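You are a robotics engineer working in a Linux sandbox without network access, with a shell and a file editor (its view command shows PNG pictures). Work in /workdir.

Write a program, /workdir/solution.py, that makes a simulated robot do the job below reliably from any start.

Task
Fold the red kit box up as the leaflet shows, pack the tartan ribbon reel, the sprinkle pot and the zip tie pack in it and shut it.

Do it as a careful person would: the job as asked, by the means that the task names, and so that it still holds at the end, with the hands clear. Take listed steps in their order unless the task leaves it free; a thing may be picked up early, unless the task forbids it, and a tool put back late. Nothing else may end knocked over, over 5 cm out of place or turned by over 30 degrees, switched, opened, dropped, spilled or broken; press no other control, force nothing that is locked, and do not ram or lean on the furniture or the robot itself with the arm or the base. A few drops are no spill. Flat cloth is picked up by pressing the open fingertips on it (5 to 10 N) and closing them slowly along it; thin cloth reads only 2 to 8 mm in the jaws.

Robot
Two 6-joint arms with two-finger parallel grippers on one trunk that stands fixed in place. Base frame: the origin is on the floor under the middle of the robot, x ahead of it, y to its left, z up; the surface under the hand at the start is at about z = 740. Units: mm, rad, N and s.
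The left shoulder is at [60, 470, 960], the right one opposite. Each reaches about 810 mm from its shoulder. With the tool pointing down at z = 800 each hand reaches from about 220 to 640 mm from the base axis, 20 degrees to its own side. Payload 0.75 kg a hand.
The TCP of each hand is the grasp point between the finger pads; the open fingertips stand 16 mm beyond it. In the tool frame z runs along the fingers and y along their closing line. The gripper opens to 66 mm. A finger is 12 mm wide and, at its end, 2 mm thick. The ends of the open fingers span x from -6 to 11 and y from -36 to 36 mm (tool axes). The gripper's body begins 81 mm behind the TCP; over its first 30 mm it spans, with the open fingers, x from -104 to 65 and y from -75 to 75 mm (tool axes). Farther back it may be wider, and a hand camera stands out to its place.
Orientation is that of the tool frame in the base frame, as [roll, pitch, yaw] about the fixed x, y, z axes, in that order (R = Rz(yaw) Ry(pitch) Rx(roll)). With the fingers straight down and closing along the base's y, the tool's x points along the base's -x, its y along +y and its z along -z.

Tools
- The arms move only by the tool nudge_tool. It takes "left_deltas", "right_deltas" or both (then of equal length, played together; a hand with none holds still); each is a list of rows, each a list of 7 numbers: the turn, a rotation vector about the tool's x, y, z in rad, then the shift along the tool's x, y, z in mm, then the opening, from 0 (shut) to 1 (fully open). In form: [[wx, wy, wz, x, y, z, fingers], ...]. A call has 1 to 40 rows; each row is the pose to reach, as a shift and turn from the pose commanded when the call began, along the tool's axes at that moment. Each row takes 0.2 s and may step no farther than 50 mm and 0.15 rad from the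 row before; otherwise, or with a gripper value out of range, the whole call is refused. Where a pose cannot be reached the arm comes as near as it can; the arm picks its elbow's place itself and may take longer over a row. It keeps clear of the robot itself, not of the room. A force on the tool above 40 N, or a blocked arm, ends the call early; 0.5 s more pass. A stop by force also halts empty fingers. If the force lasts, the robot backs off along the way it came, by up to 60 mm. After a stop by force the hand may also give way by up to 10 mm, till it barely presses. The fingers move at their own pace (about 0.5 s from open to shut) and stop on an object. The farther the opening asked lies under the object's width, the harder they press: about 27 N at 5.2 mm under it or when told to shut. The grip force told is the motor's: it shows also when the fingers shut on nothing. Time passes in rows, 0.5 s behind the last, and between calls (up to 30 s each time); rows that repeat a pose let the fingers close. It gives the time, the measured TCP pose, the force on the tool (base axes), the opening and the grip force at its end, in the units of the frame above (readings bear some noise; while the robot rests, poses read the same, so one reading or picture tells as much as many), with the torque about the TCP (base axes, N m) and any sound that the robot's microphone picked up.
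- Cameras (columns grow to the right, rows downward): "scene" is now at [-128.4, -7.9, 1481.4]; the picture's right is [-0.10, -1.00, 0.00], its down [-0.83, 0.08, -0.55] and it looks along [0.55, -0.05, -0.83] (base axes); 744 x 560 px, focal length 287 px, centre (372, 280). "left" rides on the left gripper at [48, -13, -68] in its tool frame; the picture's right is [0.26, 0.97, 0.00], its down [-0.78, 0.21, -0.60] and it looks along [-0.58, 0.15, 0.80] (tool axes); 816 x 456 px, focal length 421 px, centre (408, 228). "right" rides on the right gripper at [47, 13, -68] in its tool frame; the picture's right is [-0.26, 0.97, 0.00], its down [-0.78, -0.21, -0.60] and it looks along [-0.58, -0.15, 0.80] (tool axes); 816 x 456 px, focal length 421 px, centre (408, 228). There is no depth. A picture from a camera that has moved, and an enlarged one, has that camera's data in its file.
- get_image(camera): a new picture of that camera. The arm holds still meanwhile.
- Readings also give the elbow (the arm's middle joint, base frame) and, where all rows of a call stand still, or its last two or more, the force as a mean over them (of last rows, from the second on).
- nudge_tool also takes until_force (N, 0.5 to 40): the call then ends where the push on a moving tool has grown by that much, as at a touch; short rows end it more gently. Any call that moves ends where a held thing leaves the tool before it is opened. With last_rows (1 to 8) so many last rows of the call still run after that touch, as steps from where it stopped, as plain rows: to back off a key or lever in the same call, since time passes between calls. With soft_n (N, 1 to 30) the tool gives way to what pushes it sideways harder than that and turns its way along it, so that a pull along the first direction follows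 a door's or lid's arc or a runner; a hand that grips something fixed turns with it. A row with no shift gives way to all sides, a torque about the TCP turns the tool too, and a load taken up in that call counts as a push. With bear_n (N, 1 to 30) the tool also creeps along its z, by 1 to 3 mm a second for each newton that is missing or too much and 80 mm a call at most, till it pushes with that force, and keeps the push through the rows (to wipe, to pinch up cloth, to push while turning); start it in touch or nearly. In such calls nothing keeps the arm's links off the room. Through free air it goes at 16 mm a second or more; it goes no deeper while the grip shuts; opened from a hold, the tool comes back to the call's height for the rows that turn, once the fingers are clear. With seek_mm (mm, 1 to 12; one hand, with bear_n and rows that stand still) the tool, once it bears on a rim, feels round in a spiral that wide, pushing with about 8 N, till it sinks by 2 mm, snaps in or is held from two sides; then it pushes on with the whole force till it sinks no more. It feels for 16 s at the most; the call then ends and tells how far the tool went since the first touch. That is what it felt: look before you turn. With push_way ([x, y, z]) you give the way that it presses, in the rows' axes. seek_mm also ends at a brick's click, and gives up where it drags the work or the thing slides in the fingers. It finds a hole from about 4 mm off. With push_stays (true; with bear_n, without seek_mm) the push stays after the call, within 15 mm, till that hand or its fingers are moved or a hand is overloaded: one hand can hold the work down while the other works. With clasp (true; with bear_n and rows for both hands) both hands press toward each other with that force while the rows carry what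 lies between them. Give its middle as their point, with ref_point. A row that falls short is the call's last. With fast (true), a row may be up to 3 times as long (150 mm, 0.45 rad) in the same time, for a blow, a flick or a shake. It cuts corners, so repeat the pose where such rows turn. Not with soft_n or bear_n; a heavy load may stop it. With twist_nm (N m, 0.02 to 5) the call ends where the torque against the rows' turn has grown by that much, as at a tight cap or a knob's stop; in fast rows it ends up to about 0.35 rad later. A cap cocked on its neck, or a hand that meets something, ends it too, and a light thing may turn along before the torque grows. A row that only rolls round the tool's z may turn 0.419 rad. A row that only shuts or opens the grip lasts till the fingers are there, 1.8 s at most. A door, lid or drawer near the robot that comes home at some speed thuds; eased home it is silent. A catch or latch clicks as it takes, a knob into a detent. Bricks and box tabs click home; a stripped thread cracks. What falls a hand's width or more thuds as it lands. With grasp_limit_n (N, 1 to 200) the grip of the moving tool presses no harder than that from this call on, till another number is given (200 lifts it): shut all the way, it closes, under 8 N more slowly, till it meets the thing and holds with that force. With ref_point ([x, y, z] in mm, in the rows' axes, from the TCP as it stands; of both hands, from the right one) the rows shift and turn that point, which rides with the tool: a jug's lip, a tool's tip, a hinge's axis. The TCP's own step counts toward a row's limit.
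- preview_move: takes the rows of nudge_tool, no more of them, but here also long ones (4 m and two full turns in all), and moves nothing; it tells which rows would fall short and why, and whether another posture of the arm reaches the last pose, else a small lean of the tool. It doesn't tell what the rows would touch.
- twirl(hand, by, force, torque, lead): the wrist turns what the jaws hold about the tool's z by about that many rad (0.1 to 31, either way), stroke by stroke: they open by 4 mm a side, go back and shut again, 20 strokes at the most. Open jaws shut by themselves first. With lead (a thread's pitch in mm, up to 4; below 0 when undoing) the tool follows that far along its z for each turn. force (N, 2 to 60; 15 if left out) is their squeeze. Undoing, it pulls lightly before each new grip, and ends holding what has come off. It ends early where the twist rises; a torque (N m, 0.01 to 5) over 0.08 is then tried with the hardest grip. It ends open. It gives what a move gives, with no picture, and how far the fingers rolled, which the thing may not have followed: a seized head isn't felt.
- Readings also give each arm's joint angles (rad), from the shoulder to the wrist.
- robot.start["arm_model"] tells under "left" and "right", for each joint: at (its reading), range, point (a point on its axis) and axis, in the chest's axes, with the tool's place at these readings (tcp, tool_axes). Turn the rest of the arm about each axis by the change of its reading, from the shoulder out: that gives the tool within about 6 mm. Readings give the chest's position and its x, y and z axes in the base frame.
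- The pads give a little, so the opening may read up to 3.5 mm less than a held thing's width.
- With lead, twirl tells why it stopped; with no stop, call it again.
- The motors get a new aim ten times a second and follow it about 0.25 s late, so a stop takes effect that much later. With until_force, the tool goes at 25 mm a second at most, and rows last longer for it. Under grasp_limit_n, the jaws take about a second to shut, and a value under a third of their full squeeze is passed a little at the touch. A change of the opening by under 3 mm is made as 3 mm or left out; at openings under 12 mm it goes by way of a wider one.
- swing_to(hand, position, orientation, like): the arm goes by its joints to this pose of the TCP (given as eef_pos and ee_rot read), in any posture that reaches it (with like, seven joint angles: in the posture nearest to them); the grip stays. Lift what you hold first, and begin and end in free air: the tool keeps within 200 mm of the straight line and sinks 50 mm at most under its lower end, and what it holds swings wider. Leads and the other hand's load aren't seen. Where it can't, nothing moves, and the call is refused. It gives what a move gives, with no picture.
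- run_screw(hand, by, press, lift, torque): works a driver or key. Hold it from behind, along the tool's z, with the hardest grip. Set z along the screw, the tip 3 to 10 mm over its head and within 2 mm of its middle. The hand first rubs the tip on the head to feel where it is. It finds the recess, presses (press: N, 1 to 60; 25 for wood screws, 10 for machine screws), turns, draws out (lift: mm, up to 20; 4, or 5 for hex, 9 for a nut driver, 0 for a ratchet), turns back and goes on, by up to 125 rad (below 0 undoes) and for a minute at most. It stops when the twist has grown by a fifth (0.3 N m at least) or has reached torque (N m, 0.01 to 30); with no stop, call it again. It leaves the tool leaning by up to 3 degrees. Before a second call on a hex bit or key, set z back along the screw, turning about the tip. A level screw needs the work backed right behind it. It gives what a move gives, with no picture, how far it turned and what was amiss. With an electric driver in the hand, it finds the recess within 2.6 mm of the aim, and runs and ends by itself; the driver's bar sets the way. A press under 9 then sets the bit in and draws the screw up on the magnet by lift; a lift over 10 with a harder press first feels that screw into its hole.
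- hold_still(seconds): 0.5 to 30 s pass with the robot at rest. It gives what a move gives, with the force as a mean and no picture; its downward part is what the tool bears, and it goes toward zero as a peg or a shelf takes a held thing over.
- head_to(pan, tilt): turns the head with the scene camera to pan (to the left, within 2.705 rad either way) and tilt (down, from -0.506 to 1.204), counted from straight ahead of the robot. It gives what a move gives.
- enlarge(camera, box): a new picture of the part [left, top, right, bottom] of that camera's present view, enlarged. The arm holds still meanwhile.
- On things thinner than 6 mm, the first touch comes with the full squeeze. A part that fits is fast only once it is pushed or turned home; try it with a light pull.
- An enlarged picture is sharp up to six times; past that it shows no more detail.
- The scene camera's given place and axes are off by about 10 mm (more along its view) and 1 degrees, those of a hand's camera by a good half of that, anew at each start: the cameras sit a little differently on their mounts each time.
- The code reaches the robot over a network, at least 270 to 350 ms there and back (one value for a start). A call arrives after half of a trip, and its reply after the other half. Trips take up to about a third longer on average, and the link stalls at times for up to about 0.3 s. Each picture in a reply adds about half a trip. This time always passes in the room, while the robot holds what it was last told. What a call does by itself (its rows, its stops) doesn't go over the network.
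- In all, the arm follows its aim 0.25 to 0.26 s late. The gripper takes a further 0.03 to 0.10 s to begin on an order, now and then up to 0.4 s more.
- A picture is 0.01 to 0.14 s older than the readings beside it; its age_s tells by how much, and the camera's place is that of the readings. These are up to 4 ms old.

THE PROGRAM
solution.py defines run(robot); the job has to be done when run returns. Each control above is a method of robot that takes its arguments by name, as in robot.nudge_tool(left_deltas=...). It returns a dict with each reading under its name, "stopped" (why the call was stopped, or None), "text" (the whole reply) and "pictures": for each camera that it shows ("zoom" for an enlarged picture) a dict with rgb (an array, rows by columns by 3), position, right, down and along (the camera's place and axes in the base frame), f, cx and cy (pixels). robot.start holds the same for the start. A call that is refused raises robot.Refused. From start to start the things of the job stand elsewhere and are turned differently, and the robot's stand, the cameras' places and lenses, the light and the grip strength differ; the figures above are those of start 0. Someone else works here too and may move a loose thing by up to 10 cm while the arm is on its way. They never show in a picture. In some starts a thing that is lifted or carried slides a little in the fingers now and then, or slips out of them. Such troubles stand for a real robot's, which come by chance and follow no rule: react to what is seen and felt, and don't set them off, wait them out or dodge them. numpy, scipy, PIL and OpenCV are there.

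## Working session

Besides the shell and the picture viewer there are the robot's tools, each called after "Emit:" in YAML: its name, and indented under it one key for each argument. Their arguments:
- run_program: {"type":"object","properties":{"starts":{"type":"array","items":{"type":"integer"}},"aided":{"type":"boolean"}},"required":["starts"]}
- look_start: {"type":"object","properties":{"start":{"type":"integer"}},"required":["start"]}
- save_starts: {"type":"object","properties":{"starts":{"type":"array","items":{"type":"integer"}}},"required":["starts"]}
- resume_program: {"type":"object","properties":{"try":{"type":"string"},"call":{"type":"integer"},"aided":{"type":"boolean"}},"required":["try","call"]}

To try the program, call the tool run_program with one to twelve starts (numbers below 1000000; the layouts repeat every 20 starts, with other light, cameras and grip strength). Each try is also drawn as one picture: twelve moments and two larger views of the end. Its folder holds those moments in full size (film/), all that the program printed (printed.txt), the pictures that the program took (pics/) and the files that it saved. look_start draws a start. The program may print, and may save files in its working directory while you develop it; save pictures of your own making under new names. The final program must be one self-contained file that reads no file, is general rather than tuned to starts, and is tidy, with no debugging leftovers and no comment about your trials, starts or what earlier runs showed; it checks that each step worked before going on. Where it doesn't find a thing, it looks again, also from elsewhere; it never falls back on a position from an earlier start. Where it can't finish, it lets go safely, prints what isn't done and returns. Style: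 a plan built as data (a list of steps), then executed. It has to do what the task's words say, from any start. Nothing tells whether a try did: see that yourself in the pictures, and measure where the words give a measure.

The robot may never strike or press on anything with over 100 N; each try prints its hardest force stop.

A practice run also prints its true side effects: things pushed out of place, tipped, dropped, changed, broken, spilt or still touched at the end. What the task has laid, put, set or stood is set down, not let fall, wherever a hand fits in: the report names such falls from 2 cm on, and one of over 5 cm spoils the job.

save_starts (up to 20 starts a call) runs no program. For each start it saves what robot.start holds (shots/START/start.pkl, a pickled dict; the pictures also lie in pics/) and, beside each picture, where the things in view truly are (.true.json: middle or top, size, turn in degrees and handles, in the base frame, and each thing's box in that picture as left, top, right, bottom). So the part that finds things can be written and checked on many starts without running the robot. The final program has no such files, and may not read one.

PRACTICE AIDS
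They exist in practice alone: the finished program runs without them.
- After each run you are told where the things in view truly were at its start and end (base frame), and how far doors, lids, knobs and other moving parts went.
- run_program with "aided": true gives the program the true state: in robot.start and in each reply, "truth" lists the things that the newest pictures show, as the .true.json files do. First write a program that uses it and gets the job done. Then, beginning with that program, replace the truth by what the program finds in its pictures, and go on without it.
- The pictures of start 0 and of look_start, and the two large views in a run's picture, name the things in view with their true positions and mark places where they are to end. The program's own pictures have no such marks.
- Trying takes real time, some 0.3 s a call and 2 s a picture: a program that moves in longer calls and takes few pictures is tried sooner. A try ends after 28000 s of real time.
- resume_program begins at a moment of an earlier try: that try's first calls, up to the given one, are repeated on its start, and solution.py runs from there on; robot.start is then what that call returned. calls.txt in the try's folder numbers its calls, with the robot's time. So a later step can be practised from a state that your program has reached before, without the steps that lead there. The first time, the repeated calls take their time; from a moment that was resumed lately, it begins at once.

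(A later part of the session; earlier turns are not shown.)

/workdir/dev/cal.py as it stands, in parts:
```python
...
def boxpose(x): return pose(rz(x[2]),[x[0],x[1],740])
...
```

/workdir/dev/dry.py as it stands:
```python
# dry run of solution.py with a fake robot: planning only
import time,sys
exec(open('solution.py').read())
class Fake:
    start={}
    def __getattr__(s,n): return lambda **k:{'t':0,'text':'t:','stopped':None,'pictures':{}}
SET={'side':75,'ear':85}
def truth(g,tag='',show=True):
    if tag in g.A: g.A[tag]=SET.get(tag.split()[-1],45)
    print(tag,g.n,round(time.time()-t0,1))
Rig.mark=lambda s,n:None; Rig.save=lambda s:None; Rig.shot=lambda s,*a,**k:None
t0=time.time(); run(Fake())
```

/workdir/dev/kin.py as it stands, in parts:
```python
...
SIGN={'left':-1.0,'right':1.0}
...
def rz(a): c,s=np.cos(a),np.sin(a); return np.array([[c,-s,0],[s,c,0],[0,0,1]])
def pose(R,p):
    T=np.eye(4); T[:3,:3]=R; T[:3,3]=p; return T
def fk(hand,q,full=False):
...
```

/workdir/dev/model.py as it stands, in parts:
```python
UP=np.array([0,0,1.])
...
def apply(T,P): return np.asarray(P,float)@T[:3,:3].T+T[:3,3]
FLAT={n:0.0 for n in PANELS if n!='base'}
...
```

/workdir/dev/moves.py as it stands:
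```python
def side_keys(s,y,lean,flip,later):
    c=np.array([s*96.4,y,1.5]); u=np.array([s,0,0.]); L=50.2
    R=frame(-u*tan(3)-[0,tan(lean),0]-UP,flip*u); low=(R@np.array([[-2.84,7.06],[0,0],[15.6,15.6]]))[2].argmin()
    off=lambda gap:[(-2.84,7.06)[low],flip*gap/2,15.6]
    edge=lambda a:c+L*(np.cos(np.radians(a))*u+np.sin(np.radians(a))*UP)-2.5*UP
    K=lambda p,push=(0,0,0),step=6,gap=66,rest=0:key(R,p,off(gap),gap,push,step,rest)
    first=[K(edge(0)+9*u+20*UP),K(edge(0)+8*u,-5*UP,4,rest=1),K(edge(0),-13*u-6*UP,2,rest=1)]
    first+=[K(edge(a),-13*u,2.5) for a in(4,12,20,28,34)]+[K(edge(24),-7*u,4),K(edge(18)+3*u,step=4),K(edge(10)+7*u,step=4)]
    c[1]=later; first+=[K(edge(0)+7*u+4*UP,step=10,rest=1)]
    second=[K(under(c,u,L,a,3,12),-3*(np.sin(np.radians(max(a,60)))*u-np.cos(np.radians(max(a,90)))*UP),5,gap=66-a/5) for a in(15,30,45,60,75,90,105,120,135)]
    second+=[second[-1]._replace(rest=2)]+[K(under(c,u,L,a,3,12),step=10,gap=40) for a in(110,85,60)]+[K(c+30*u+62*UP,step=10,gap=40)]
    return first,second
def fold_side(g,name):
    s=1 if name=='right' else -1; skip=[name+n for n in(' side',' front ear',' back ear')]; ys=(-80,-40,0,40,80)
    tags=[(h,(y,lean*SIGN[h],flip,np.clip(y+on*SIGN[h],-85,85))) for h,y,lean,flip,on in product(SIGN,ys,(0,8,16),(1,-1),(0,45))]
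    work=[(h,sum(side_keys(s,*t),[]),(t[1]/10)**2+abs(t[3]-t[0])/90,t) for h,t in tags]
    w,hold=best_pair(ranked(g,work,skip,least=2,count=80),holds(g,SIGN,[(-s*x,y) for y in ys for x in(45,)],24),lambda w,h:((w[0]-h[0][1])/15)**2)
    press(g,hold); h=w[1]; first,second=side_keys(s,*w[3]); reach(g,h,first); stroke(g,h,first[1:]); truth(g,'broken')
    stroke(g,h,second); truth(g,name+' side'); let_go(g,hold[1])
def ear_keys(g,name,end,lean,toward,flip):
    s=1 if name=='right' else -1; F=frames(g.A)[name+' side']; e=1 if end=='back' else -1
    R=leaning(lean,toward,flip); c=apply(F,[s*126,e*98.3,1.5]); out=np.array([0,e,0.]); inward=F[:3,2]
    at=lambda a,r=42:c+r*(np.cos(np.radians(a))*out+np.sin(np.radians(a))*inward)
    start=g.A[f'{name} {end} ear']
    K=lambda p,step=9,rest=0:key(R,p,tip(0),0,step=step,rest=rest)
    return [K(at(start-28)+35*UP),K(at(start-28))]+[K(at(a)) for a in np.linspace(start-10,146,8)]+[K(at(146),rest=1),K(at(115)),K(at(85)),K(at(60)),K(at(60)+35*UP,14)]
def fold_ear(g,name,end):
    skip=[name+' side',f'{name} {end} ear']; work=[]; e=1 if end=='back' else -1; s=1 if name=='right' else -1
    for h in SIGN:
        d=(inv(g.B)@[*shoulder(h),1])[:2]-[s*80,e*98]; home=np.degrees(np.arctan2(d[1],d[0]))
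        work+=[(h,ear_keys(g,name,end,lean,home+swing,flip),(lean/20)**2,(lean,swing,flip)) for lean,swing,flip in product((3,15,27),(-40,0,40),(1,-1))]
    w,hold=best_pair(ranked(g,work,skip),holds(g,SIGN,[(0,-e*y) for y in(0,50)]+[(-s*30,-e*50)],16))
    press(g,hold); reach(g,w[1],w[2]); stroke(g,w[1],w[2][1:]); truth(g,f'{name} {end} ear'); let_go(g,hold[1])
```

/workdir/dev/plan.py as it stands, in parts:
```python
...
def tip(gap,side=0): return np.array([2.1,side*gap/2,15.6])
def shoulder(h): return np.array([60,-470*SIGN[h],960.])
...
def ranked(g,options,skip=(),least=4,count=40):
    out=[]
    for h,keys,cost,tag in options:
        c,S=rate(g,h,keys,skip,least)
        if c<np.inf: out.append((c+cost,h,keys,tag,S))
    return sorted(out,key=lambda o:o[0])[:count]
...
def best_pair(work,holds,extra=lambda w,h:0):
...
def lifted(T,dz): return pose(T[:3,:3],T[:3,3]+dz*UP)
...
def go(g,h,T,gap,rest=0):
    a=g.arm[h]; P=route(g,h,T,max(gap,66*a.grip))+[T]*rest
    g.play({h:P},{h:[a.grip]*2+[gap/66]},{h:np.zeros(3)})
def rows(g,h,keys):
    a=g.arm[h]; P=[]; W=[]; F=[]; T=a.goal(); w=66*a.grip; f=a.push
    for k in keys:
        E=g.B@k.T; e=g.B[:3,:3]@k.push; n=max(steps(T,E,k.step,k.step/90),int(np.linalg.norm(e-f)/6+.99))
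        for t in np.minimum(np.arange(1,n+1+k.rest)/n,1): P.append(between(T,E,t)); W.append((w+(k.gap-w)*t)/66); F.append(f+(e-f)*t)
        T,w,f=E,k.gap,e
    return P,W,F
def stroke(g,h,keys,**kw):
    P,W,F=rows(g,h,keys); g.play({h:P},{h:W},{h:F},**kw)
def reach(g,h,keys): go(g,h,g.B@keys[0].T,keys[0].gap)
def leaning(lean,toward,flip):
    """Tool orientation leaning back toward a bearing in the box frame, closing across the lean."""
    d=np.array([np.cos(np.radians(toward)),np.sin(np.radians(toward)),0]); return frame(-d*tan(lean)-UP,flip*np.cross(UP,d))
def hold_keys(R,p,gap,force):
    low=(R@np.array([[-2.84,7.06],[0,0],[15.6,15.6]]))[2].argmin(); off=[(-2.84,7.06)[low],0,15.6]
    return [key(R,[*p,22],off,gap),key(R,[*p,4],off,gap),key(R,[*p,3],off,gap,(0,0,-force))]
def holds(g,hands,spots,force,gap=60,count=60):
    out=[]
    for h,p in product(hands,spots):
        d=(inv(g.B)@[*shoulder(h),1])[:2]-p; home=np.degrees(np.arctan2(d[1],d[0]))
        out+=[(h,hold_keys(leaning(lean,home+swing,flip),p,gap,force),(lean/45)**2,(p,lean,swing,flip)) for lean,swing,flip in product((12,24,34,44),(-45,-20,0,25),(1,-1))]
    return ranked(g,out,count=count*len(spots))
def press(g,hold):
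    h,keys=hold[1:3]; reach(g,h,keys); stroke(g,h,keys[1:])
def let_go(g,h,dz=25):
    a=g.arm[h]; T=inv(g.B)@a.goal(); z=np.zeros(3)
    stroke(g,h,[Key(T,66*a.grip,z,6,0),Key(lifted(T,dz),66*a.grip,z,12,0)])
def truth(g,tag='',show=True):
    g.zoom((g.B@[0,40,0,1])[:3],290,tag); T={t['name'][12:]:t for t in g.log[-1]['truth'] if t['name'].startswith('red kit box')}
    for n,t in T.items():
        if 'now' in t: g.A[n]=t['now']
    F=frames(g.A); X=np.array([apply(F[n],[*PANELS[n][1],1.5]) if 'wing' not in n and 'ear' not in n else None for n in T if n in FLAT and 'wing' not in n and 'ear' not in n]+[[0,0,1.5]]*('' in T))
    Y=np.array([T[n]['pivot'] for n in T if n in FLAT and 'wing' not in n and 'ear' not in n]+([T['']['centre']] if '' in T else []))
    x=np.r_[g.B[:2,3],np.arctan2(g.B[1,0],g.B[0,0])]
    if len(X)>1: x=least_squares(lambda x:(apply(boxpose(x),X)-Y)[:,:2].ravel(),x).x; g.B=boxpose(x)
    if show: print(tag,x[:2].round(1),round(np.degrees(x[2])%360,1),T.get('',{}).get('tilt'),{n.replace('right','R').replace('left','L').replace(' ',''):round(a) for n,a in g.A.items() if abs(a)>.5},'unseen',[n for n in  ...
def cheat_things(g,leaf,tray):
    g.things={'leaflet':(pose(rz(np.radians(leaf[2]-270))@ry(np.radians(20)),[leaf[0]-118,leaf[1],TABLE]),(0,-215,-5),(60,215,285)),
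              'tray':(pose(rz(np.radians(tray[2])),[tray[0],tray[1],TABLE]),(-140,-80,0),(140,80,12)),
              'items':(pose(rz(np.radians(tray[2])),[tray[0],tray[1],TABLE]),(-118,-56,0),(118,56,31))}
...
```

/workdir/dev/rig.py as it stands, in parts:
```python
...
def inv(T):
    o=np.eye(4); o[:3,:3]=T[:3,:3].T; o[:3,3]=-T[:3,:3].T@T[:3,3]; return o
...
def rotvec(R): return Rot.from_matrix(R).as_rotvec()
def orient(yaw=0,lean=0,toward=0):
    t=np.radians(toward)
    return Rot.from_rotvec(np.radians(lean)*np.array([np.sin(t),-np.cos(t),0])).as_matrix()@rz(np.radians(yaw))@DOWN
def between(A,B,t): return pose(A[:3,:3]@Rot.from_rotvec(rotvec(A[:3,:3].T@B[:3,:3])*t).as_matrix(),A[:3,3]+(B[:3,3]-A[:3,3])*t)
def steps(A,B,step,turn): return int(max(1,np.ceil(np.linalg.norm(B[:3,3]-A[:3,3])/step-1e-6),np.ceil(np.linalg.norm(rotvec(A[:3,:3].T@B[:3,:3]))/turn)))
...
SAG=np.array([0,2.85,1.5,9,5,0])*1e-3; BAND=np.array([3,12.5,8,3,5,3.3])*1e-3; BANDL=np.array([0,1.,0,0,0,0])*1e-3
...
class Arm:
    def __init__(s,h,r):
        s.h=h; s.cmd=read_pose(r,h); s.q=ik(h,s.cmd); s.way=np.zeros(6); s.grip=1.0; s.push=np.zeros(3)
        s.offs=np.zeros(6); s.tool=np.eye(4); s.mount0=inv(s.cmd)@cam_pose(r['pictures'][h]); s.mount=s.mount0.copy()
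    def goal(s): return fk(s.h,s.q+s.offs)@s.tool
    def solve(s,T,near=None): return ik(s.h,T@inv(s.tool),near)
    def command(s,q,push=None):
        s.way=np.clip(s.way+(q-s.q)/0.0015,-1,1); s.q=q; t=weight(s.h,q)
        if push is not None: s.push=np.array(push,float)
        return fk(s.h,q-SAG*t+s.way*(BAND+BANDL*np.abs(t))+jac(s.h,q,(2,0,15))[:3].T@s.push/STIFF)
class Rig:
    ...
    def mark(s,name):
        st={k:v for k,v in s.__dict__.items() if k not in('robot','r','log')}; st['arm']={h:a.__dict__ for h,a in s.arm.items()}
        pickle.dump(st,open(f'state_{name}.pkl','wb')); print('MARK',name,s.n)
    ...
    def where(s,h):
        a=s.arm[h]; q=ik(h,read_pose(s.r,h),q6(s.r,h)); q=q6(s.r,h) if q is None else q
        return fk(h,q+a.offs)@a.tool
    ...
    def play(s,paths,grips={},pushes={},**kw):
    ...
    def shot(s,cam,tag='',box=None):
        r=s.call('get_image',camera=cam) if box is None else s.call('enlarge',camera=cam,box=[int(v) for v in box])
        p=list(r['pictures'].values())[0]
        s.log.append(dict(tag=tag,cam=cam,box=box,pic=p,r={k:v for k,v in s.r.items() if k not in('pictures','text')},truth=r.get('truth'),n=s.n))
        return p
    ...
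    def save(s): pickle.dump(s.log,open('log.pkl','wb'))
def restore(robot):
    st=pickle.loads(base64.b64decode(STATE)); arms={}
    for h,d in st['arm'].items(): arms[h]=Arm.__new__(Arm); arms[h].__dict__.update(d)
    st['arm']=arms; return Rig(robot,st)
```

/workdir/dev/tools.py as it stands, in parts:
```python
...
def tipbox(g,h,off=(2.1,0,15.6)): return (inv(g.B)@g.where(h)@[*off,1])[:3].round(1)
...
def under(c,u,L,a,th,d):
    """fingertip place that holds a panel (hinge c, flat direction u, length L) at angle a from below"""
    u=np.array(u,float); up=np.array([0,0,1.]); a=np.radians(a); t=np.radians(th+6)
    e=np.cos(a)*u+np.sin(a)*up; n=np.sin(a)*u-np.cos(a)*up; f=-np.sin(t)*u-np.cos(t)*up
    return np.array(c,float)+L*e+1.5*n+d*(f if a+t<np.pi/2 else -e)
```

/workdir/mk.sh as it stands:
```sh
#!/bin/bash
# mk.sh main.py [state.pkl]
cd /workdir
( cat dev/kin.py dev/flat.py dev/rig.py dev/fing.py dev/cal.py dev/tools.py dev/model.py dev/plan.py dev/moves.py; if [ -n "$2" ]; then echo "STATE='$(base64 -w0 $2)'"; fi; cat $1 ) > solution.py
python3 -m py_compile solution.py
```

```bash
cd /workdir && cat > dev/e13.py <<'E'
def preview(g,h,Ts):
    I=inv(g.arm[h].cmd); R=[]
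    for T in Ts:
        D=I@T; R.append([*map(float,rotvec(D[:3,:3])),*map(float,D[:3,3]),1.0])
    r=g.robot.preview_move(**{h+'_deltas':R}); g.n+=1; print(r['text'][:420].replace('\n',' | '))
def drag_keys(R,p,D,force=10):
    K=hold_keys(R,p,60,force); T=K[-1].T
    return K+[K[-1]._replace(T=D@T,step=8,rest=1)]
def run(robot):
    g=restore(robot); g.A=dict(FLAT); cheat_things(g,(682,-47,269),(399,225,178))
    try:
        h='right'; R=orient(90)
        go(g,h,pose(R,[300,-150,830]),66)
        preview(g,h,[pose(R,[x,-150,756]) for x in range(290,150,-10)])
        R=orient(0); go(g,h,pose(R,[330,-150,830]),66)
        preview(g,h,[pose(R,[x,-150,756]) for x in range(330,190,-10)])
        for D in(pose(np.eye(3),[-25,20,0]),pose(rz(.3),[0,20,0]),pose(rz(-.3),[0,-20,0])):
            p=np.array([0,60.]); C=pose(np.eye(3),[*p,0])
            work=[]
            for h in SIGN:
                d=(inv(g.B)@[*shoulder(h),1])[:2]-p; home=np.degrees(np.arctan2(d[1],d[0]))
                work+=[(h,drag_keys(leaning(lean,home+swing,flip),p,D),(lean/20)**2,(lean,swing,flip)) for lean,swing,flip in product((0,12,24),(-45,0,45),(1,-1))]
            w=ranked(g,work)[0]; print(w[1],w[3]); goal=g.B@D
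            reach(g,w[1],w[2]); stroke(g,w[1],w[2][1:3]); a=g.where(w[1]); stroke(g,w[1],w[2][3:]); b=g.where(w[1]); let_go(g,w[1])
            for E in(goal,b@inv(a)@g.B): print('want/felt',E[:2,3].round(1),np.degrees(np.arctan2(E[1,0],E[0,0])).round(1)%360)
            truth(g,'dragged')
    finally: g.save()
E
./mk.sh dev/e13.py runs/011_start14/state_cal.pkl
```

```text
(no output)
```

Emit:
resume_program:
  try: "011_start14"
  call: 37
  aided: true

```text
start 14: the program ran to its end; ended at 147 s after 19 calls; force stops 0; side effects: none; picture: runs/025_start14/film.png
truly, at the start (base frame, mm): red kit box middle [374.0, -83.0, 741.0], turned -180.0 degrees; tartan ribbon reel middle [309.0, 228.0, 756.0], turned -92.0 degrees; red kit box inside top [374.0, -85.0, 743.0], turned -180.0 degrees; sprinkle pot middle [394.0, 225.0, 757.0], turned -92.0 degrees; zip tie pack middle [479.0, 222.0, 754.0], turned -92.0 degrees; towel middle [480.0, 433.0, 761.0], its own corners [[614.0, 447.0, 742.0], [541.0, 495.0, 741.0], [345.0, 369.0, 763.0], [471.0, 448.0, 783.0]], 21% lying open; trims tray middle [399.0, 225.0, 746.0], turned -92.0 degrees; red kit box front wall middle [373.0, 44.0, 741.0], turned to -0.0 degrees (shut 90.0, open 0.0); red kit box right side middle [252.0, -84.0, 741.0], turned to 0.0 degrees (shut 90.0, open 0.0); red kit box wall top middle [373.0, 73.0, 741.0], turned to -0.0 degrees (shut 90.0, open 0.0); red kit box right front ear middle [251.0, 44.0, 741.0], turned to -0.0 degrees (shut 90.0, open 0.0); red kit box left side middle [496.0, -83.0, 741.0], turned to 0.0 degrees (shut 90.0, open 0.0); red kit box inner wall middle [373.0, 101.0, 741.0], turned to 0.0 degrees (shut 90.0, open 0.0); red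 kit box back wall middle [375.0, -211.0, 741.0], turned to -0.0 degrees (shut 90.0, open 0.0); red kit box left front ear middle [495.0, 45.0, 741.0], turned to -0.0 degrees (shut 90.0, open 0.0); red kit box right back ear middle [253.0, -211.0, 741.0], turned to 0.0 degrees (shut 90.0, open 0.0)
truly, at the end (base frame, mm): red kit box middle [409.0, -92.0, 742.0], turned -179.0 degrees; tartan ribbon reel middle [309.0, 228.0, 756.0], turned -92.0 degrees; red kit box inside top [409.0, -94.0, 743.0], turned -179.0 degrees; sprinkle pot middle [394.0, 225.0, 757.0], turned -92.0 degrees; zip tie pack middle [479.0, 222.0, 754.0], turned -92.0 degrees; red kit box back wall middle [411.0, -220.0, 742.0], turned to 0.0 degrees (shut 90.0, open 0.0); red kit box right side middle [287.0, -94.0, 742.0], turned to 0.0 degrees (shut 90.0, open 0.0); red kit box right back ear middle [289.0, -221.0, 742.0], turned to 0.0 degrees (shut 90.0, open 0.0); red kit box left side middle [531.0, -91.0, 742.0], turned to 0.0 degrees (shut 90.0, open 0.0); red kit box left back ear middle [533.0, -217.0, 742.0], turned to 0.0 degrees (shut 90.0, open 0.0); red kit box front wall middle [408.0, 35.0, 742.0], turned to 0.0 degrees (shut 90.0, open 0.0); red kit box lid middle [412.0, -342.0, 742.0], turned to -0.0 degrees (shut 90.0, open 0.0); red kit box wall top middle [407.0, 64.0, 742.0], turned to 0.0 degrees (shut 90.0, open 0.0); red kit box right front ear middle [286.0, 34.0, 742.0], turned to 0.0 degrees (shut 90.0, open 0.0); red kit box right lid wing middle [300.0, -346.0, 742.0], turned to 0.0 degrees (shut 90.0, open 0.0); red kit box left front ear middle [530.0, 37.0, 742.0], turned to 0.0 degrees (shut 90.0, open 0.0)
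truly, parts that move: red kit box front wall turns from 90 (shut) to 0 (open) degrees: -0 at the start, -0 to -0 on the way, 0 at the end; red kit box right side turns from 90 (shut) to 0 (open) degrees: 0 at the start, 0 to 0 on the way, 0 at the end; red kit box wall top turns from 90 (shut) to 0 (open) degrees: -0 at the start, -0 to -0 on the way, 0 at the end; red kit box right front ear turns from 90 (shut) to 0 (open) degrees: -0 at the start, -0 to -0 on the way, 0 at the end; red kit box left side turns from 90 (shut) to 0 (open) degrees: 0 at the start, 0 to 0 on the way, 0 at the end; red kit box inner wall turns from 90 (shut) to 0 (open) degrees: 0 at the start, 0 to 0 on the way, 0 at the end; red kit box back wall turns from 90 (shut) to 0 (open) degrees: -0 at the start, -0 to -0 on the way, 0 at the end; red kit box left front ear turns from 90 (shut) to 0 (open) degrees: -0 at the start, -0 to -0 on the way, 0 at the end
right hand would fall short: row 5, 6, 7, 8, 9, 10, 11, 12, 13, 14 (row 5: the arm would meet the robot's body; short by 4.0 mm and 0.0 rad; no clear posture reaches the last pose from here)
right hand would fall short: row 11, 12, 13, 14 (row 11: the arm would meet the robot's body; short by 10.0 mm and 0.0 rad; no clear posture reaches the last pose from here; it does with the tool turned by [0.0, 0.262, 0.0] rad about the base axes)
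right (0, -45, 1)
want/felt [ 398.6 -103.5] 180.1
want/felt [391.4 -97. ] 180.9
dragged [395.3 -96.6] 179.8 0 {} unseen []
right (0, -45, -1)
want/felt [ 395.2 -116.6] 197.0
want/felt [ 388.4 -110.4] 196.9
dragged [ 413.6 -108. ] 180.8 0 {} unseen []
right (0, -45, 1)
want/felt [413.3 -88. ] 163.7
want/felt [420.4 -92.4] 163.0
dragged [409.3 -92.4] 180.8 0 {} unseen []
```

```bash
cd /workdir
python3 - <<'E'
import re
s=open('dev/rig.py').read()
s=s.replace("s.push=np.zeros(3)\n","s.push=np.zeros(3); s.trim=np.zeros(6)\n",1)
s=s.replace("return fk(s.h,q-SAG*t+","return fk(s.h,q+getattr(s,'trim',0)-SAG*t+")
open('dev/rig.py','w').write(s)
s=open('dev/plan.py').read()
s=s.replace("def reach(g,h,keys)","""def together(g,K,**kw):
    R={h:rows(g,h,keys) for h,keys in K.items()}; n=max(len(r[0]) for r in R.values())
    R={h:[[v[int(np.ceil((k+1)*len(v)/n))-1] for k in range(n)] for v in r] for h,r in R.items()}
    g.play(*[{h:r[i] for h,r in R.items()} for i in range(3)],**kw)
def miss(g,h,off=(2.1,0,15.6)): return g.B[:3,:3].T@(apply(g.arm[h].goal(),off)-apply(g.where(h),off))
def settle(g,h,tol=1.5,tries=3,most=.05):
    \"\"\"Leans on the joints until the hand is where it is meant to be.\"\"\"
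    a=g.arm[h]
    for _ in range(tries):
        print('   miss',miss(g,h).round(1),g.r[h+'_opening'],g.r[h+'_grasp_force'])
        if np.linalg.norm(miss(g,h))<tol: break
        a.trim=np.clip(getattr(a,'trim',0)+a.q+a.offs-a.solve(g.where(h),a.q),-most,most); g.play({h:[a.goal()]*2})
def reach(g,h,keys)""")
s=s.replace("    P,W,F=rows(g,h,keys); g.play(","    P,W,F=rows(g,h,keys); g.arm[h].trim=np.zeros(6); g.play(")
open('dev/plan.py','w').write(s)
s=open('dev/moves.py').read()
s=s.replace("""    second=[K(under(c,u,L,a,3,12),-3*(np.sin(np.radians(max(a,60)))*u-np.cos(np.radians(max(a,90)))*UP),5,gap=66-a/5) for a in(15,30,45,60,75,90,105,120,135)]
    second+=[second[-1]._replace(rest=2)]+[K(under(c,u,L,a,3,12),step=10,gap=40) for a in(110,85,60)]+[K(c+30*u+62*UP,step=10,gap=40)]
    return first,second""","""    second=[K(under(c,u,L,a,3,12),-(4+a/35)*(np.sin(np.radians(max(a,60)))*u-np.cos(np.radians(max(a,90)))*UP),5,gap=66-a/5) for a in(15,30,45,60,75,90,105,120,138)]
    third=[K(under(c,u,L,a,3,12),step=10,gap=40) for a in(115,90,65)]+[K(c+26*u+64*UP,step=10,gap=40)]
    return first,second,third""")
s=s.replace("first,second=side_keys(s,*w[3])","first,second,third=side_keys(s,*w[3])")
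s=s.replace("stroke(g,h,second); truth","stroke(g,h,second); truth(g,'deep'); settle(g,h,3,2); truth(g,'deeper'); stroke(g,h,third); truth")
s+='''def drag(g,goal):
    D=inv(g.B)@goal; mid=[between(np.eye(4),D,t) for t in np.linspace(0,1,steps(np.eye(4),D,12,.04)+1)[1:]]; work={h:[] for h in SIGN}
    for h,spots in(('left',[(x,-y) for x in(-60,0,60) for y in(70,130,180)]),('right',[(x,y) for x in(-60,0,60) for y in(70,130,230)])):
        for p in spots:
            if p[1]<-100 and g.A['front wall']>5 or p[1]>100 and g.A['back wall']>5: continue
            d=(inv(g.B)@[*shoulder(h),1])[:2]-p; home=np.degrees(np.arctan2(d[1],d[0]))
            for lean,swing,flip in product((6,20,35),(-45,0,45),(1,-1)):
                K=hold_keys(leaning(lean,home+swing,flip),p,0,11); K+=[K[-1]._replace(T=M@K[-1].T,step=30) for M in mid]
                work[h].append((h,K,(lean/30)**2-abs(p[1])/200,(p,lean,swing,flip)))
    pair=best_pair(ranked(g,work['left']),ranked(g,work['right'])); K={o[1]:o[2] for o in pair}
    for h in K: reach(g,h,K[h])
    together(g,{h:k[1:3] for h,k in K.items()}); together(g,{h:k[3:] for h,k in K.items()})
    together(g,{h:[k[-1]._replace(push=k[-1].push*f,rest=1) for f in(.5,0)]+[k[-1]._replace(T=lifted(k[-1].T,25),push=np.zeros(3),step=10)] for h,k in K.items()})
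    g.B=goal; truth(g,'dragged')
'''
open('dev/moves.py','w').write(s)
E
cat > dev/e12.py <<'E'
def run(robot):
    g=restore(robot); g.A=dict(FLAT); cheat_things(g,(682,-47,269),(399,225,178))
    try:
        drag(g,boxpose([380,-110,np.radians(172)])); drag(g,boxpose([388,-90,np.radians(180)]))
        for n in('right','left'): fold_side(g,n); g.mark(n)
        for n,e in product(('left','right'),('front','back')): fold_ear(g,n,e)
        g.mark('ears')
    finally: g.save()
E
./mk.sh dev/e12.py runs/011_start14/state_cal.pkl; sed -i "s/^def truth(g,tag='',show=True):$/Rig.where=lambda s,h:s.arm[h].goal()\ndef settle(*a): pass\n&/" dev/dry.py; python3 dev/dry.py
```

```text
  pair -2.0 l -0.9 ((0,-180),6,-45,1) r -1.1 ((-60,230),6,-45,1) gap 230
dragged 42 2.1
  pair -2.0 l -0.9 ((0,-180),6,-45,1) r -1.1 ((-60,230),6,-45,-1) gap 239
dragged 47 4.3
  pair 1.5 r 0.5 (-80,0,1,-35) l 0.7 ((-45,-80),34,-45,1) gap 29
broken 51 7.1
deep 52 7.1
deeper 52 7.1
right side 53 7.1
  pair 9.6 r 5.8 (0,16,1,45) l 1.5 ((45,0),44,-45,-1) gap 17
broken 60 8.7
deep 61 8.7
deeper 61 8.7
left side 62 8.7
  pair 2.1 l 2.0 (27,0,-1) r 0.1 ((30,50),12,-20,1) gap 51
left front ear 68 9.7
  pair 0.4 r 0.0 (3,-40,1) l 0.4 ((30,-50),24,-45,1) gap 38
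left back ear 73 10.6
  pair 0.9 l 0.6 (15,40,-1) r 0.1 ((0,50),12,0,-1) gap 29
right front ear 78 11.7
  pair 1.6 r 1.2 (15,40,1) l 0.4 ((0,-50),24,0,-1) gap 41
right back ear 83 12.5
```

Emit:
resume_program:
  try: "011_start14"
  call: 37
  aided: true

```text
start 14: the program crashed; ended at 164 s after 23 calls; force stops 0; side effects: none; picture: runs/026_start14/film.png
truly, at the start (base frame, mm): red kit box middle [374.0, -83.0, 741.0], turned -180.0 degrees; tartan ribbon reel middle [309.0, 228.0, 756.0], turned -92.0 degrees; red kit box inside top [374.0, -85.0, 743.0], turned -180.0 degrees; sprinkle pot middle [394.0, 225.0, 757.0], turned -92.0 degrees; zip tie pack middle [479.0, 222.0, 754.0], turned -92.0 degrees; towel middle [480.0, 433.0, 761.0], its own corners [[614.0, 447.0, 742.0], [541.0, 495.0, 741.0], [345.0, 369.0, 763.0], [471.0, 448.0, 783.0]], 21% lying open; trims tray middle [399.0, 225.0, 746.0], turned -92.0 degrees; red kit box front wall middle [373.0, 44.0, 741.0], turned to -0.0 degrees (shut 90.0, open 0.0); red kit box right side middle [252.0, -84.0, 741.0], turned to 0.0 degrees (shut 90.0, open 0.0); red kit box wall top middle [373.0, 73.0, 741.0], turned to -0.0 degrees (shut 90.0, open 0.0); red kit box right front ear middle [251.0, 44.0, 741.0], turned to -0.0 degrees (shut 90.0, open 0.0); red kit box left side middle [496.0, -83.0, 741.0], turned to 0.0 degrees (shut 90.0, open 0.0); red kit box inner wall middle [373.0, 101.0, 741.0], turned to 0.0 degrees (shut 90.0, open 0.0); red kit box back wall middle [375.0, -211.0, 741.0], turned to -0.0 degrees (shut 90.0, open 0.0); red kit box left front ear middle [495.0, 45.0, 741.0], turned to -0.0 degrees (shut 90.0, open 0.0); red kit box right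 back ear middle [253.0, -211.0, 741.0], turned to 0.0 degrees (shut 90.0, open 0.0)
truly, at the end (base frame, mm): red kit box middle [399.0, -90.0, 742.0], turned 179.0 degrees; tartan ribbon reel middle [309.0, 228.0, 756.0], turned -92.0 degrees; red kit box inside top [399.0, -91.0, 743.0], turned 179.0 degrees; sprinkle pot middle [394.0, 225.0, 757.0], turned -92.0 degrees; zip tie pack middle [479.0, 222.0, 754.0], turned -92.0 degrees; red kit box right side middle [295.0, -87.0, 766.0], turned to 74.0 degrees (shut 90.0, open 0.0); red kit box front wall middle [401.0, 38.0, 742.0], turned to 0.0 degrees (shut 90.0, open 0.0); red kit box wall top middle [402.0, 66.0, 742.0], turned to -0.0 degrees (shut 90.0, open 0.0); red kit box left front ear middle [523.0, 35.0, 742.0], turned to 0.0 degrees (shut 90.0, open 0.0); red kit box inner wall middle [403.0, 95.0, 742.0], turned to 0.0 degrees (shut 90.0, open 0.0); red kit box right front ear middle [298.0, 40.0, 766.0], turned to -1.0 degrees (shut 90.0, open 0.0); red kit box left side middle [521.0, -92.0, 742.0], turned to 0.0 degrees (shut 90.0, open 0.0); red kit box right back ear middle [292.0, -214.0, 766.0], turned to -1.0 degrees (shut 90.0, open 0.0); red kit box back wall middle [396.0, -217.0, 741.0], turned to -0.0 degrees (shut 90.0, open 0.0); trims tray middle [399.0, 225.0, 746.0], turned -92.0 degrees; red kit box left back ear middle [518.0, -219.0, 742.0], turned to 0.0 degrees (shut 90.0, open 0.0)
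truly, parts that move: red kit box front wall turns from 90 (shut) to 0 (open) degrees: -0 at the start, -0 to -0 on the way, 0 at the end; red kit box right side turns from 90 (shut) to 0 (open) degrees: 0 at the start, 0 to 136.5 on the way, 74 at the end; red kit box wall top turns from 90 (shut) to 0 (open) degrees: -0 at the start, -0.1 to -0 on the way, -0 at the end; red kit box right front ear turns from 90 (shut) to 0 (open) degrees: -0 at the start, -3.9 to -0 on the way, -1 at the end; red kit box left side turns from 90 (shut) to 0 (open) degrees: 0 at the start, 0 to 0 on the way, 0 at the end; red kit box inner wall turns from 90 (shut) to 0 (open) degrees: 0 at the start, 0 to 0.1 on the way, 0 at the end; red kit box back wall turns from 90 (shut) to 0 (open) degrees: -0 at the start, -0 to -0 on the way, -0 at the end; red kit box left front ear turns from 90 (shut) to 0 (open) degrees: -0 at the start, -0 to -0 on the way, 0 at the end
  pair -2.0 l -0.9 ((0,-180),6,-45,1) r -1.1 ((-60,230),6,-45,1) gap 230
dragged [ 384.5 -110.6] 173.9 0 {} unseen []
  pair -2.0 l -0.9 ((0,-180),6,-45,1) r -1.1 ((-60,230),6,-45,1) gap 238
dragged [390.6 -91.3] 178.7 0 {} unseen []
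  pair 1.7 r 0.5 (-80,0,1,-35) l 0.8 ((-45,-80),34,-45,1) gap 27
broken [394.7 -90.4] 178.5 0 {'Rside': 7} unseen []
deep [398.8 -89.3] 178.8 0 {'Rside': 136, 'Rfrontear': -3, 'Rbackear': -3} unseen []
   miss [ 2.4 -0.2  0.5] 37.8 1.9
deeper [398.8 -89.3] 178.8 0 {'Rside': 136, 'Rfrontear': -4, 'Rbackear': -4} unseen []
right side [398.8 -89.3] 178.8 0 {'Rside': 74, 'Rfrontear': -1, 'Rbackear': -1} unseen []
MARK right 60
Traceback (most recent call last):
  File "solution.py", line 547, in run
    for n in('right','left'): fold_side(g,n); g.mark(n)
                              ~~~~~~~~~^^^^^
  File "solution.py", line 511, in fold_side
    w,hold=best_pair(ranked(g,work,skip,least=2,count=80),holds(g,SIGN,[(-s*x,y) for y in ys for x in(45,)],24),lambda w,h:((w[0]-h[0][1])/15)**2)
           ~~~~~~~~~^^^^^^^^^^^^^^^^^^^^^^^^^^^^^^^^^^^^^^^^^^^^^^^^^^^^^^^^^^^^^^^^^^^^^^^^^^^^^^^^^^^^^^^^^^^^^^^^^^^^^^^^^^^^^^^^^^^^^^^^^^^^^^
  File "solution.py", line 420, in best_pair
    if best[1] is None: raise Stuck('no posture for the two hands')
                        ^^^^^^^^^^^^^^^^^^^^^^^^^^^^^^^^^^^^^^^^^^^
<run_path>.Stuck: no posture for the two hands
```

```bash
cd /workdir && python3 - <<'E'
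s=open('dev/moves.py').read()
s=s.replace("for a in(4,12,20,28,34)]+[K(edge(24),-7*u,4),K(edge(18)+3*u,step=4),K(edge(10)+7*u,step=4)]","for a in(4,12,20,28,36,44)]+[K(edge(44),-6*u,4),K(edge(40)+19*u,step=6)]")
s=s.replace("stroke(g,h,second); truth(g,'deep'); settle(g,h,3,2); truth(g,'deeper'); stroke(g,h,third); truth","stroke(g,h,second); settle(g,h,4,2); stroke(g,h,third); truth")
open('dev/moves.py','w').write(s)
E
cat > dev/e12.py <<'E'
def run(robot):
    g=restore(robot); g.A=dict(FLAT); cheat_things(g,(682,-47,269),(399,225,178))
    try:
        fold_side(g,'left'); drag(g,boxpose([386,-90,np.radians(180)])); fold_side(g,'right'); g.mark('sides')
        for n,e in product(('left','right'),('front','back')): fold_ear(g,n,e)
        g.mark('ears')
    except Stuck as e: print('STUCK',e)
    finally: g.save()
E
./mk.sh dev/e12.py runs/011_start14/state_cal.pkl
```

```text
(no output)
```

Emit:
resume_program:
  try: "011_start14"
  call: 37
  aided: true

```text
start 14: the program ran to its end; ended at 299 s after 55 calls; force stops 1, the hardest at 40 N; side effects: none; picture: runs/027_start14/film.png
truly, at the start (base frame, mm): red kit box middle [374.0, -83.0, 741.0], turned -180.0 degrees; tartan ribbon reel middle [309.0, 228.0, 756.0], turned -92.0 degrees; red kit box inside top [374.0, -85.0, 743.0], turned -180.0 degrees; sprinkle pot middle [394.0, 225.0, 757.0], turned -92.0 degrees; zip tie pack middle [479.0, 222.0, 754.0], turned -92.0 degrees; towel middle [480.0, 433.0, 761.0], its own corners [[614.0, 447.0, 742.0], [541.0, 495.0, 741.0], [345.0, 369.0, 763.0], [471.0, 448.0, 783.0]], 21% lying open; trims tray middle [399.0, 225.0, 746.0], turned -92.0 degrees; red kit box front wall middle [373.0, 44.0, 741.0], turned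 to -0.0 degrees (shut 90.0, open 0.0); red kit box right side middle [252.0, -84.0, 741.0], turned to 0.0 degrees (shut 90.0, open 0.0); red kit box wall top middle [373.0, 73.0, 741.0], turned to -0.0 degrees (shut 90.0, open 0.0); red kit box right front ear middle [251.0, 44.0, 741.0], turned to -0.0 degrees (shut 90.0, open 0.0); red kit box left side middle [496.0, -83.0, 741.0], turned to 0.0 degrees (shut 90.0, open 0.0); red kit box inner wall middle [373.0, 101.0, 741.0], turned to 0.0 degrees (shut 90.0, open 0.0); red kit box back wall middle [375.0, -211.0, 741.0], turned to -0.0 degrees (shut 90.0, open 0.0); red kit box left front ear middle [495.0, 45.0, 741.0], turned to -0.0 degrees (shut 90.0, open 0.0); red kit box right back ear middle [253.0, -211.0, 741.0], turned to 0.0 degrees (shut 90.0, open 0.0)
truly, at the end (base frame, mm): red kit box middle [391.0, -92.0, 742.0], turned -179.0 degrees; tartan ribbon reel middle [309.0, 228.0, 756.0], turned -92.0 degrees; red kit box inside top [391.0, -94.0, 743.0], turned -179.0 degrees; sprinkle pot middle [394.0, 225.0, 757.0], turned -92.0 degrees; zip tie pack middle [479.0, 222.0, 754.0], turned -92.0 degrees; red kit box front wall middle [389.0, 35.0, 742.0], turned to 0.1 degrees (shut 90.0, open 0.0); red kit box left front ear middle [472.0, 16.0, 777.0], turned to 72.0 degrees (shut 90.0, open 0.0); red kit box left back ear middle [475.0, -195.0, 777.0], turned to 77.7 degrees (shut 90.0, open 0.0); red kit box back wall middle [393.0, -220.0, 741.0], turned to -0.0 degrees (shut 90.0, open 0.0); red kit box left side middle [499.0, -91.0, 764.0], turned to 63.1 degrees (shut 90.0, open 0.0); red kit box wall top middle [388.0, 64.0, 742.0], turned to -0.0 degrees (shut 90.0, open 0.0);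 red kit box inner wall middle [388.0, 92.0, 742.0], turned to 0.0 degrees (shut 90.0, open 0.0); red kit box right side middle [269.0, -94.0, 742.0], turned to 0.0 degrees (shut 90.0, open 0.0); red kit box right front ear middle [267.0, 33.0, 742.0], turned to 0.0 degrees (shut 90.0, open 0.0); red kit box right back ear middle [271.0, -221.0, 742.0], turned to 0.0 degrees (shut 90.0, open 0.0); red kit box lid middle [394.0, -342.0, 741.0], turned to 0.0 degrees (shut 90.0, open 0.0)
truly, parts that move: red kit box front wall turns from 90 (shut) to 0 (open) degrees: -0 at the start, -0 to 0.1 on the way, 0.1 at the end; red kit box right side turns from 90 (shut) to 0 (open) degrees: 0 at the start, 0 to 1.2 on the way, 0 at the end; red kit box wall top turns from 90 (shut) to 0 (open) degrees: -0 at the start, -0.1 to -0 on the way, -0 at the end; red kit box right front ear turns from 90 (shut) to 0 (open) degrees: -0 at the start, -0 to -0 on the way, 0 at the end; red kit box left side turns from 90 (shut) to 0 (open) degrees: 0 at the start, 0 to 132.5 on the way, 63.1 at the end; red kit box inner wall turns from 90 (shut) to 0 (open) degrees: 0 at the start, 0 to 0.1 on the way, 0 at the end; red kit box back wall turns from 90 (shut) to 0 (open) degrees: -0 at the start, -0 to -0 on the way, -0 at the end; red kit box left front ear turns from 90 (shut) to 0 (open) degrees: -0 at the start, -0 to 72.1 on the way, 72 at the end
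  pair 2.9 r 1.3 (40,8,1,85) l 1.0 ((45,40),34,-20,1) gap 26
broken [371.7 -84.7] 180.1 0 {'Lside': 6} unseen []
   miss [-3.6  1.5 -2.8] 38.2 1.2
   miss [-2.7  1.6 -2.1] 38.1 0.3
left side [370.6 -85.7] 179.5 0 {'Lside': 72} unseen []
  pair -2.0 l -0.9 ((-60,-180),6,0,-1) r -1.1 ((-60,230),6,-45,1) gap 246
dragged [385.4 -89.3] 180.1 0 {'Lside': 72} unseen ['left side']
  pair 7.5 r 1.4 (0,8,-1,45) l 2.5 ((-45,0),44,-20,-1) gap 12
broken [391.9 -88.4] 180.4 0 {'Rside': 1, 'Lside': 72} unseen []
   miss [ 4.  -4.3  4.1] 37.6 0.2
   miss [ 3.7 -0.9  1.3] 37.6 0.0
right side [393.2 -88.4] 180.8 0 {'Rside': 1, 'Lside': 72} unseen []
MARK sides 67
  pair 2.1 l 2.0 (27,0,-1) r 0.1 ((30,50),12,-20,1) gap 52
left front ear [392.6 -89.7] 180.6 0 {'Rside': 1, 'Lside': 64, 'Lfrontear': 72} unseen []
  pair 0.3 r 0.0 (3,-40,1) l 0.3 ((30,-50),24,-20,1) gap 43
left back ear [392.1 -91.3] 180.7 0 {'Rside': 1, 'Lside': 63, 'Lfrontear': 72, 'Lbackear': 78} unseen []
  pair 0.7 l 0.6 (15,-40,1) r 0.1 ((0,50),12,-45,-1) gap 35
right front ear [392.1 -91.5] 180.7 0 {'Lside': 63, 'Lfrontear': 72, 'Lbackear': 78} unseen []
  pair 0.6 r 0.3 (3,-40,-1) l 0.3 ((0,-50),24,0,-1) gap 37
  # 89 ['stops so far: 1, the hardest at 40 N', 'stopped in row 5 (right hand): the force on the tool passed its limit at 40 N (the readings are from after the stop) (hand on the other arm); the commanded pose is now the measured one']
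stopped stopped in row 5 (right hand): the force on the tool passed its limit at 40 N (the readings are from after the stop) (hand on the other arm); the commanded pose is now the measured one
  # 90 ['right hand out of reach, approached as far as the arm can: row 15 (row 15: the arm would meet the other arm; short by 7.0 mm and 0.0 rad)', 'stops so far: 1, the hardest at 40 N']
right back ear [390.6 -92.4] 180.9 0 {'Lside': 63, 'Lfrontear': 72, 'Lbackear': 78} unseen []
  # 92 ['left hand out of reach, approached as far as the arm can: row 1 (row 1: the arm would meet the other arm; short by 12.0 mm and 0.017 rad)', 'stops so far: 1, the hardest at 40 N']
MARK ears 92
```

```bash
cd /workdir && sed -n 86,92p runs/027_start14/calls.txt | cut -c1-150; cat > dev/e13.py <<'E'
def run(robot):
    g=restore(robot); g.A=dict(FLAT); cheat_things(g,(682,-47,269),(399,225,178))
    try:
        s=-1; hk=holds(g,['left'],[(45,40)],24)[0]; print(hk[3]); press(g,hk); g.mark('held'); h='right'
        first,second,third=side_keys(s,40,8,1,85); reach(g,h,first)
        for k in first[1:10]:
            stroke(g,h,[k]); off=(2.1,g.r[h+'_opening']/2,15.6)
            print('aim',apply(k.T,off).round(1),'is',tipbox(g,h,off),'F',(g.B[:3,:3].T@g.r[h+'_wrist_force']).round(),g.r[h+'_opening'],g.r[h+'_grasp_force'],'hold',tipbox(g,'left'),end=' ')
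            B=g.B; truth(g,''); g.B=B
    except Stuck as e: print('STUCK',e)
    finally: g.save()
E
./mk.sh dev/e13.py runs/011_start14/state_cal.pkl
```

```text
86 280.7 s nudge_tool
87 289.9 s nudge_tool
88 292.0 s nudge_tool
89 293.8 s nudge_tool
90 297.6 s nudge_tool
91 298.0 s enlarge
92 299.2 s nudge_tool
```

Emit:
resume_program:
  try: "011_start14"
  call: 37
  aided: true

```text
start 14: the program ran to its end; ended at 130 s after 21 calls; force stops 0; side effects: kit box is still touched; picture: runs/028_start14/film.png
truly, at the start (base frame, mm): red kit box middle [374.0, -83.0, 741.0], turned -180.0 degrees; tartan ribbon reel middle [309.0, 228.0, 756.0], turned -92.0 degrees; red kit box inside top [374.0, -85.0, 743.0], turned -180.0 degrees; sprinkle pot middle [394.0, 225.0, 757.0], turned -92.0 degrees; zip tie pack middle [479.0, 222.0, 754.0], turned -92.0 degrees; towel middle [480.0, 433.0, 761.0], its own corners [[614.0, 447.0, 742.0], [541.0, 495.0, 741.0], [345.0, 369.0, 763.0], [471.0, 448.0, 783.0]], 21% lying open; trims tray middle [399.0, 225.0, 746.0], turned -92.0 degrees; red kit box front wall middle [373.0, 44.0, 741.0], turned to -0.0 degrees (shut 90.0, open 0.0); red kit box right side middle [252.0, -84.0, 741.0], turned to 0.0 degrees (shut 90.0, open 0.0); red kit box wall top middle [373.0, 73.0, 741.0], turned to -0.0 degrees (shut 90.0, open 0.0); red kit box right front ear middle [251.0, 44.0, 741.0], turned to -0.0 degrees (shut 90.0, open 0.0); red kit box left side middle [496.0, -83.0, 741.0], turned to 0.0 degrees (shut 90.0, open 0.0); red kit box inner wall middle [373.0, 101.0, 741.0], turned to 0.0 degrees (shut 90.0, open 0.0); red kit box back wall middle [375.0, -211.0, 741.0], turned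 to -0.0 degrees (shut 90.0, open 0.0); red kit box left front ear middle [495.0, 45.0, 741.0], turned to -0.0 degrees (shut 90.0, open 0.0); red kit box right back ear middle [253.0, -211.0, 741.0], turned to 0.0 degrees (shut 90.0, open 0.0)
truly, at the end (base frame, mm): red kit box middle [370.0, -85.0, 741.0], turned -180.0 degrees; tartan ribbon reel middle [309.0, 228.0, 756.0], turned -92.0 degrees; red kit box inside top [370.0, -86.0, 743.0], turned -180.0 degrees; sprinkle pot middle [394.0, 225.0, 757.0], turned -92.0 degrees; zip tie pack middle [479.0, 222.0, 754.0], turned -92.0 degrees; red kit box left side middle [492.0, -84.0, 743.0], turned to 3.7 degrees (shut 90.0, open 0.0); red kit box right side middle [248.0, -85.0, 742.0], turned to 0.0 degrees (shut 90.0, open 0.0); red kit box left back ear middle [492.0, -211.0, 743.0], turned to 0.0 degrees (shut 90.0, open 0.0); red kit box back wall middle [371.0, -212.0, 741.0], turned to 0.0 degrees (shut 90.0, open 0.0); red kit box right back ear middle [249.0, -212.0, 742.0], turned to 0.0 degrees (shut 90.0, open 0.0); red kit box front wall middle [369.0, 43.0, 742.0], turned to 0.0 degrees (shut 90.0, open 0.0); red kit box left front ear middle [491.0, 43.0, 743.0], turned to 0.0 degrees (shut 90.0, open 0.0); red kit box right front ear middle [247.0, 42.0, 742.0], turned to 0.0 degrees (shut 90.0, open 0.0); red kit box wall top middle [369.0, 71.0, 742.0], turned to 0.0 degrees (shut 90.0, open 0.0); red kit box lid middle [371.0, -334.0, 742.0], turned to -0.0 degrees (shut 90.0, open 0.0); red kit box left lid wing middle [483.0, -337.0, 742.0], turned to -0.0 degrees (shut 90.0, open 0.0)
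truly, parts that move: red kit box front wall turns from 90 (shut) to 0 (open) degrees: -0 at the start, -0 to -0 on the way, 0 at the end; red kit box right side turns from 90 (shut) to 0 (open) degrees: 0 at the start, 0 to 0 on the way, 0 at the end; red kit box wall top turns from 90 (shut) to 0 (open) degrees: -0 at the start, -0 to -0 on the way, 0 at the end; red kit box right front ear turns from 90 (shut) to 0 (open) degrees: -0 at the start, -0 to -0 on the way, 0 at the end; red kit box left side turns from 90 (shut) to 0 (open) degrees: 0 at the start, 0 to 15.3 on the way, 3.7 at the end; red kit box inner wall turns from 90 (shut) to 0 (open) degrees: 0 at the start, 0 to 0 on the way, -0 at the end; red kit box back wall turns from 90 (shut) to 0 (open) degrees: -0 at the start, -0 to -0 on the way, 0 at the end; red kit box left front ear turns from 90 (shut) to 0 (open) degrees: -0 at the start, -0 to -0 on the way, 0 at the end
((45, 40), 34, -20, 1)
MARK held 39
aim [-154.4   35.1   -0.3] is [-152.1   37.    -0.4] F [ 7.  7. 11.] 65.6 0.1 hold [47.1 45.4  3.9]  [374.2 -83.4] 180.4 0 {} unseen []
aim [-146.6   35.1   -0.3] is [-144.    35.5   -0.1] F [-15.  -3.  -2.] 65.9 0.1 hold [47.7 45.6  4. ]  [373.3 -83.6] 180.4 0 {} unseen []
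aim [-146.4   35.1    3.2] is [-141.2   36.6    2.1] F [-18.  -3.  -6.] 65.9 0.6 hold [49.9 46.2  4.1]  [370.6 -84.4] 180.3 0 {'Lside': 2} unseen []
aim [-145.5   35.1   10.1] is [-140.7   36.8    6.4] F [-19.  -3.  -7.] 65.9 0.1 hold [50.1 46.3  4.1]  [370.4 -84.4] 180.2 0 {'Lside': 7} unseen []
aim [-143.5   35.1   16.9] is [-139.    36.8   13.6] F [-22.  -8.  -7.] 65.9 0.4 hold [50.7 46.3  4. ]  [370.3 -84.6] 180.4 0 {'Lside': 15} unseen []
aim [-140.7   35.1   23.3] is [-125.6   28.6   18.9] F [-11.  -9.  -5.] 65.9 0.1 hold [50.8 46.3  4. ]  [369.7 -84.6] 180.3 0 {'Lside': 4} unseen []
aim [-137.    35.1   29.2] is [-115.8   26.2   21.3] F [-12.  -9.  -4.] 65.9 0.1 hold [50.7 46.4  4. ]  [369.7 -84.5] 180.3 0 {'Lside': 4} unseen []
aim [-132.5   35.1   34.6] is [-111.8   26.4   26.9] F [-13.  -9.  -4.] 65.9 0.0 hold [50.7 46.4  4. ]  [369.7 -84.5] 180.3 0 {'Lside': 4} unseen []
aim [-132.5   35.1   34.6] is [-118.2   30.1   29.5] F [-0. -0. -6.] 65.9 0.1 hold [50.7 46.4  4. ]  [369.7 -84.6] 180.3 0 {'Lside': 4} unseen []
```

```bash
cd /workdir && cat > dev/e13.py <<'E'
def run(robot):
    g=restore(robot)
    try:
        hk=holds(g,['left'],[(30,-50)],20)[0]; print(hk[3]); press(g,hk); h='right'
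        d=(inv(g.B)@[*shoulder(h),1])[:2]-[-80,98]; home=np.degrees(np.arctan2(d[1],d[0]))
        K=ear_keys(g,'left','back',3,home-40,1); reach(g,h,K); stroke(g,h,K[1:3])
        for k in K[3:12]:
            stroke(g,h,[k]); off=tip(0)
            print('aim',apply(k.T,off).round(1),'is',tipbox(g,h,off),'F',(g.B[:3,:3].T@g.r[h+'_wrist_force']).round(),end=' ')
            B=g.B; truth(g,''); g.B=B
            if k is K[9]: g.shot('right'); g.shot('left')
        stroke(g,h,K[12:]); truth(g,'')
    except Stuck as e: print('STUCK',e)
    finally: g.save()
E
./mk.sh dev/e13.py runs/027_start14/state_sides.pkl
```

```text
(no output)
```

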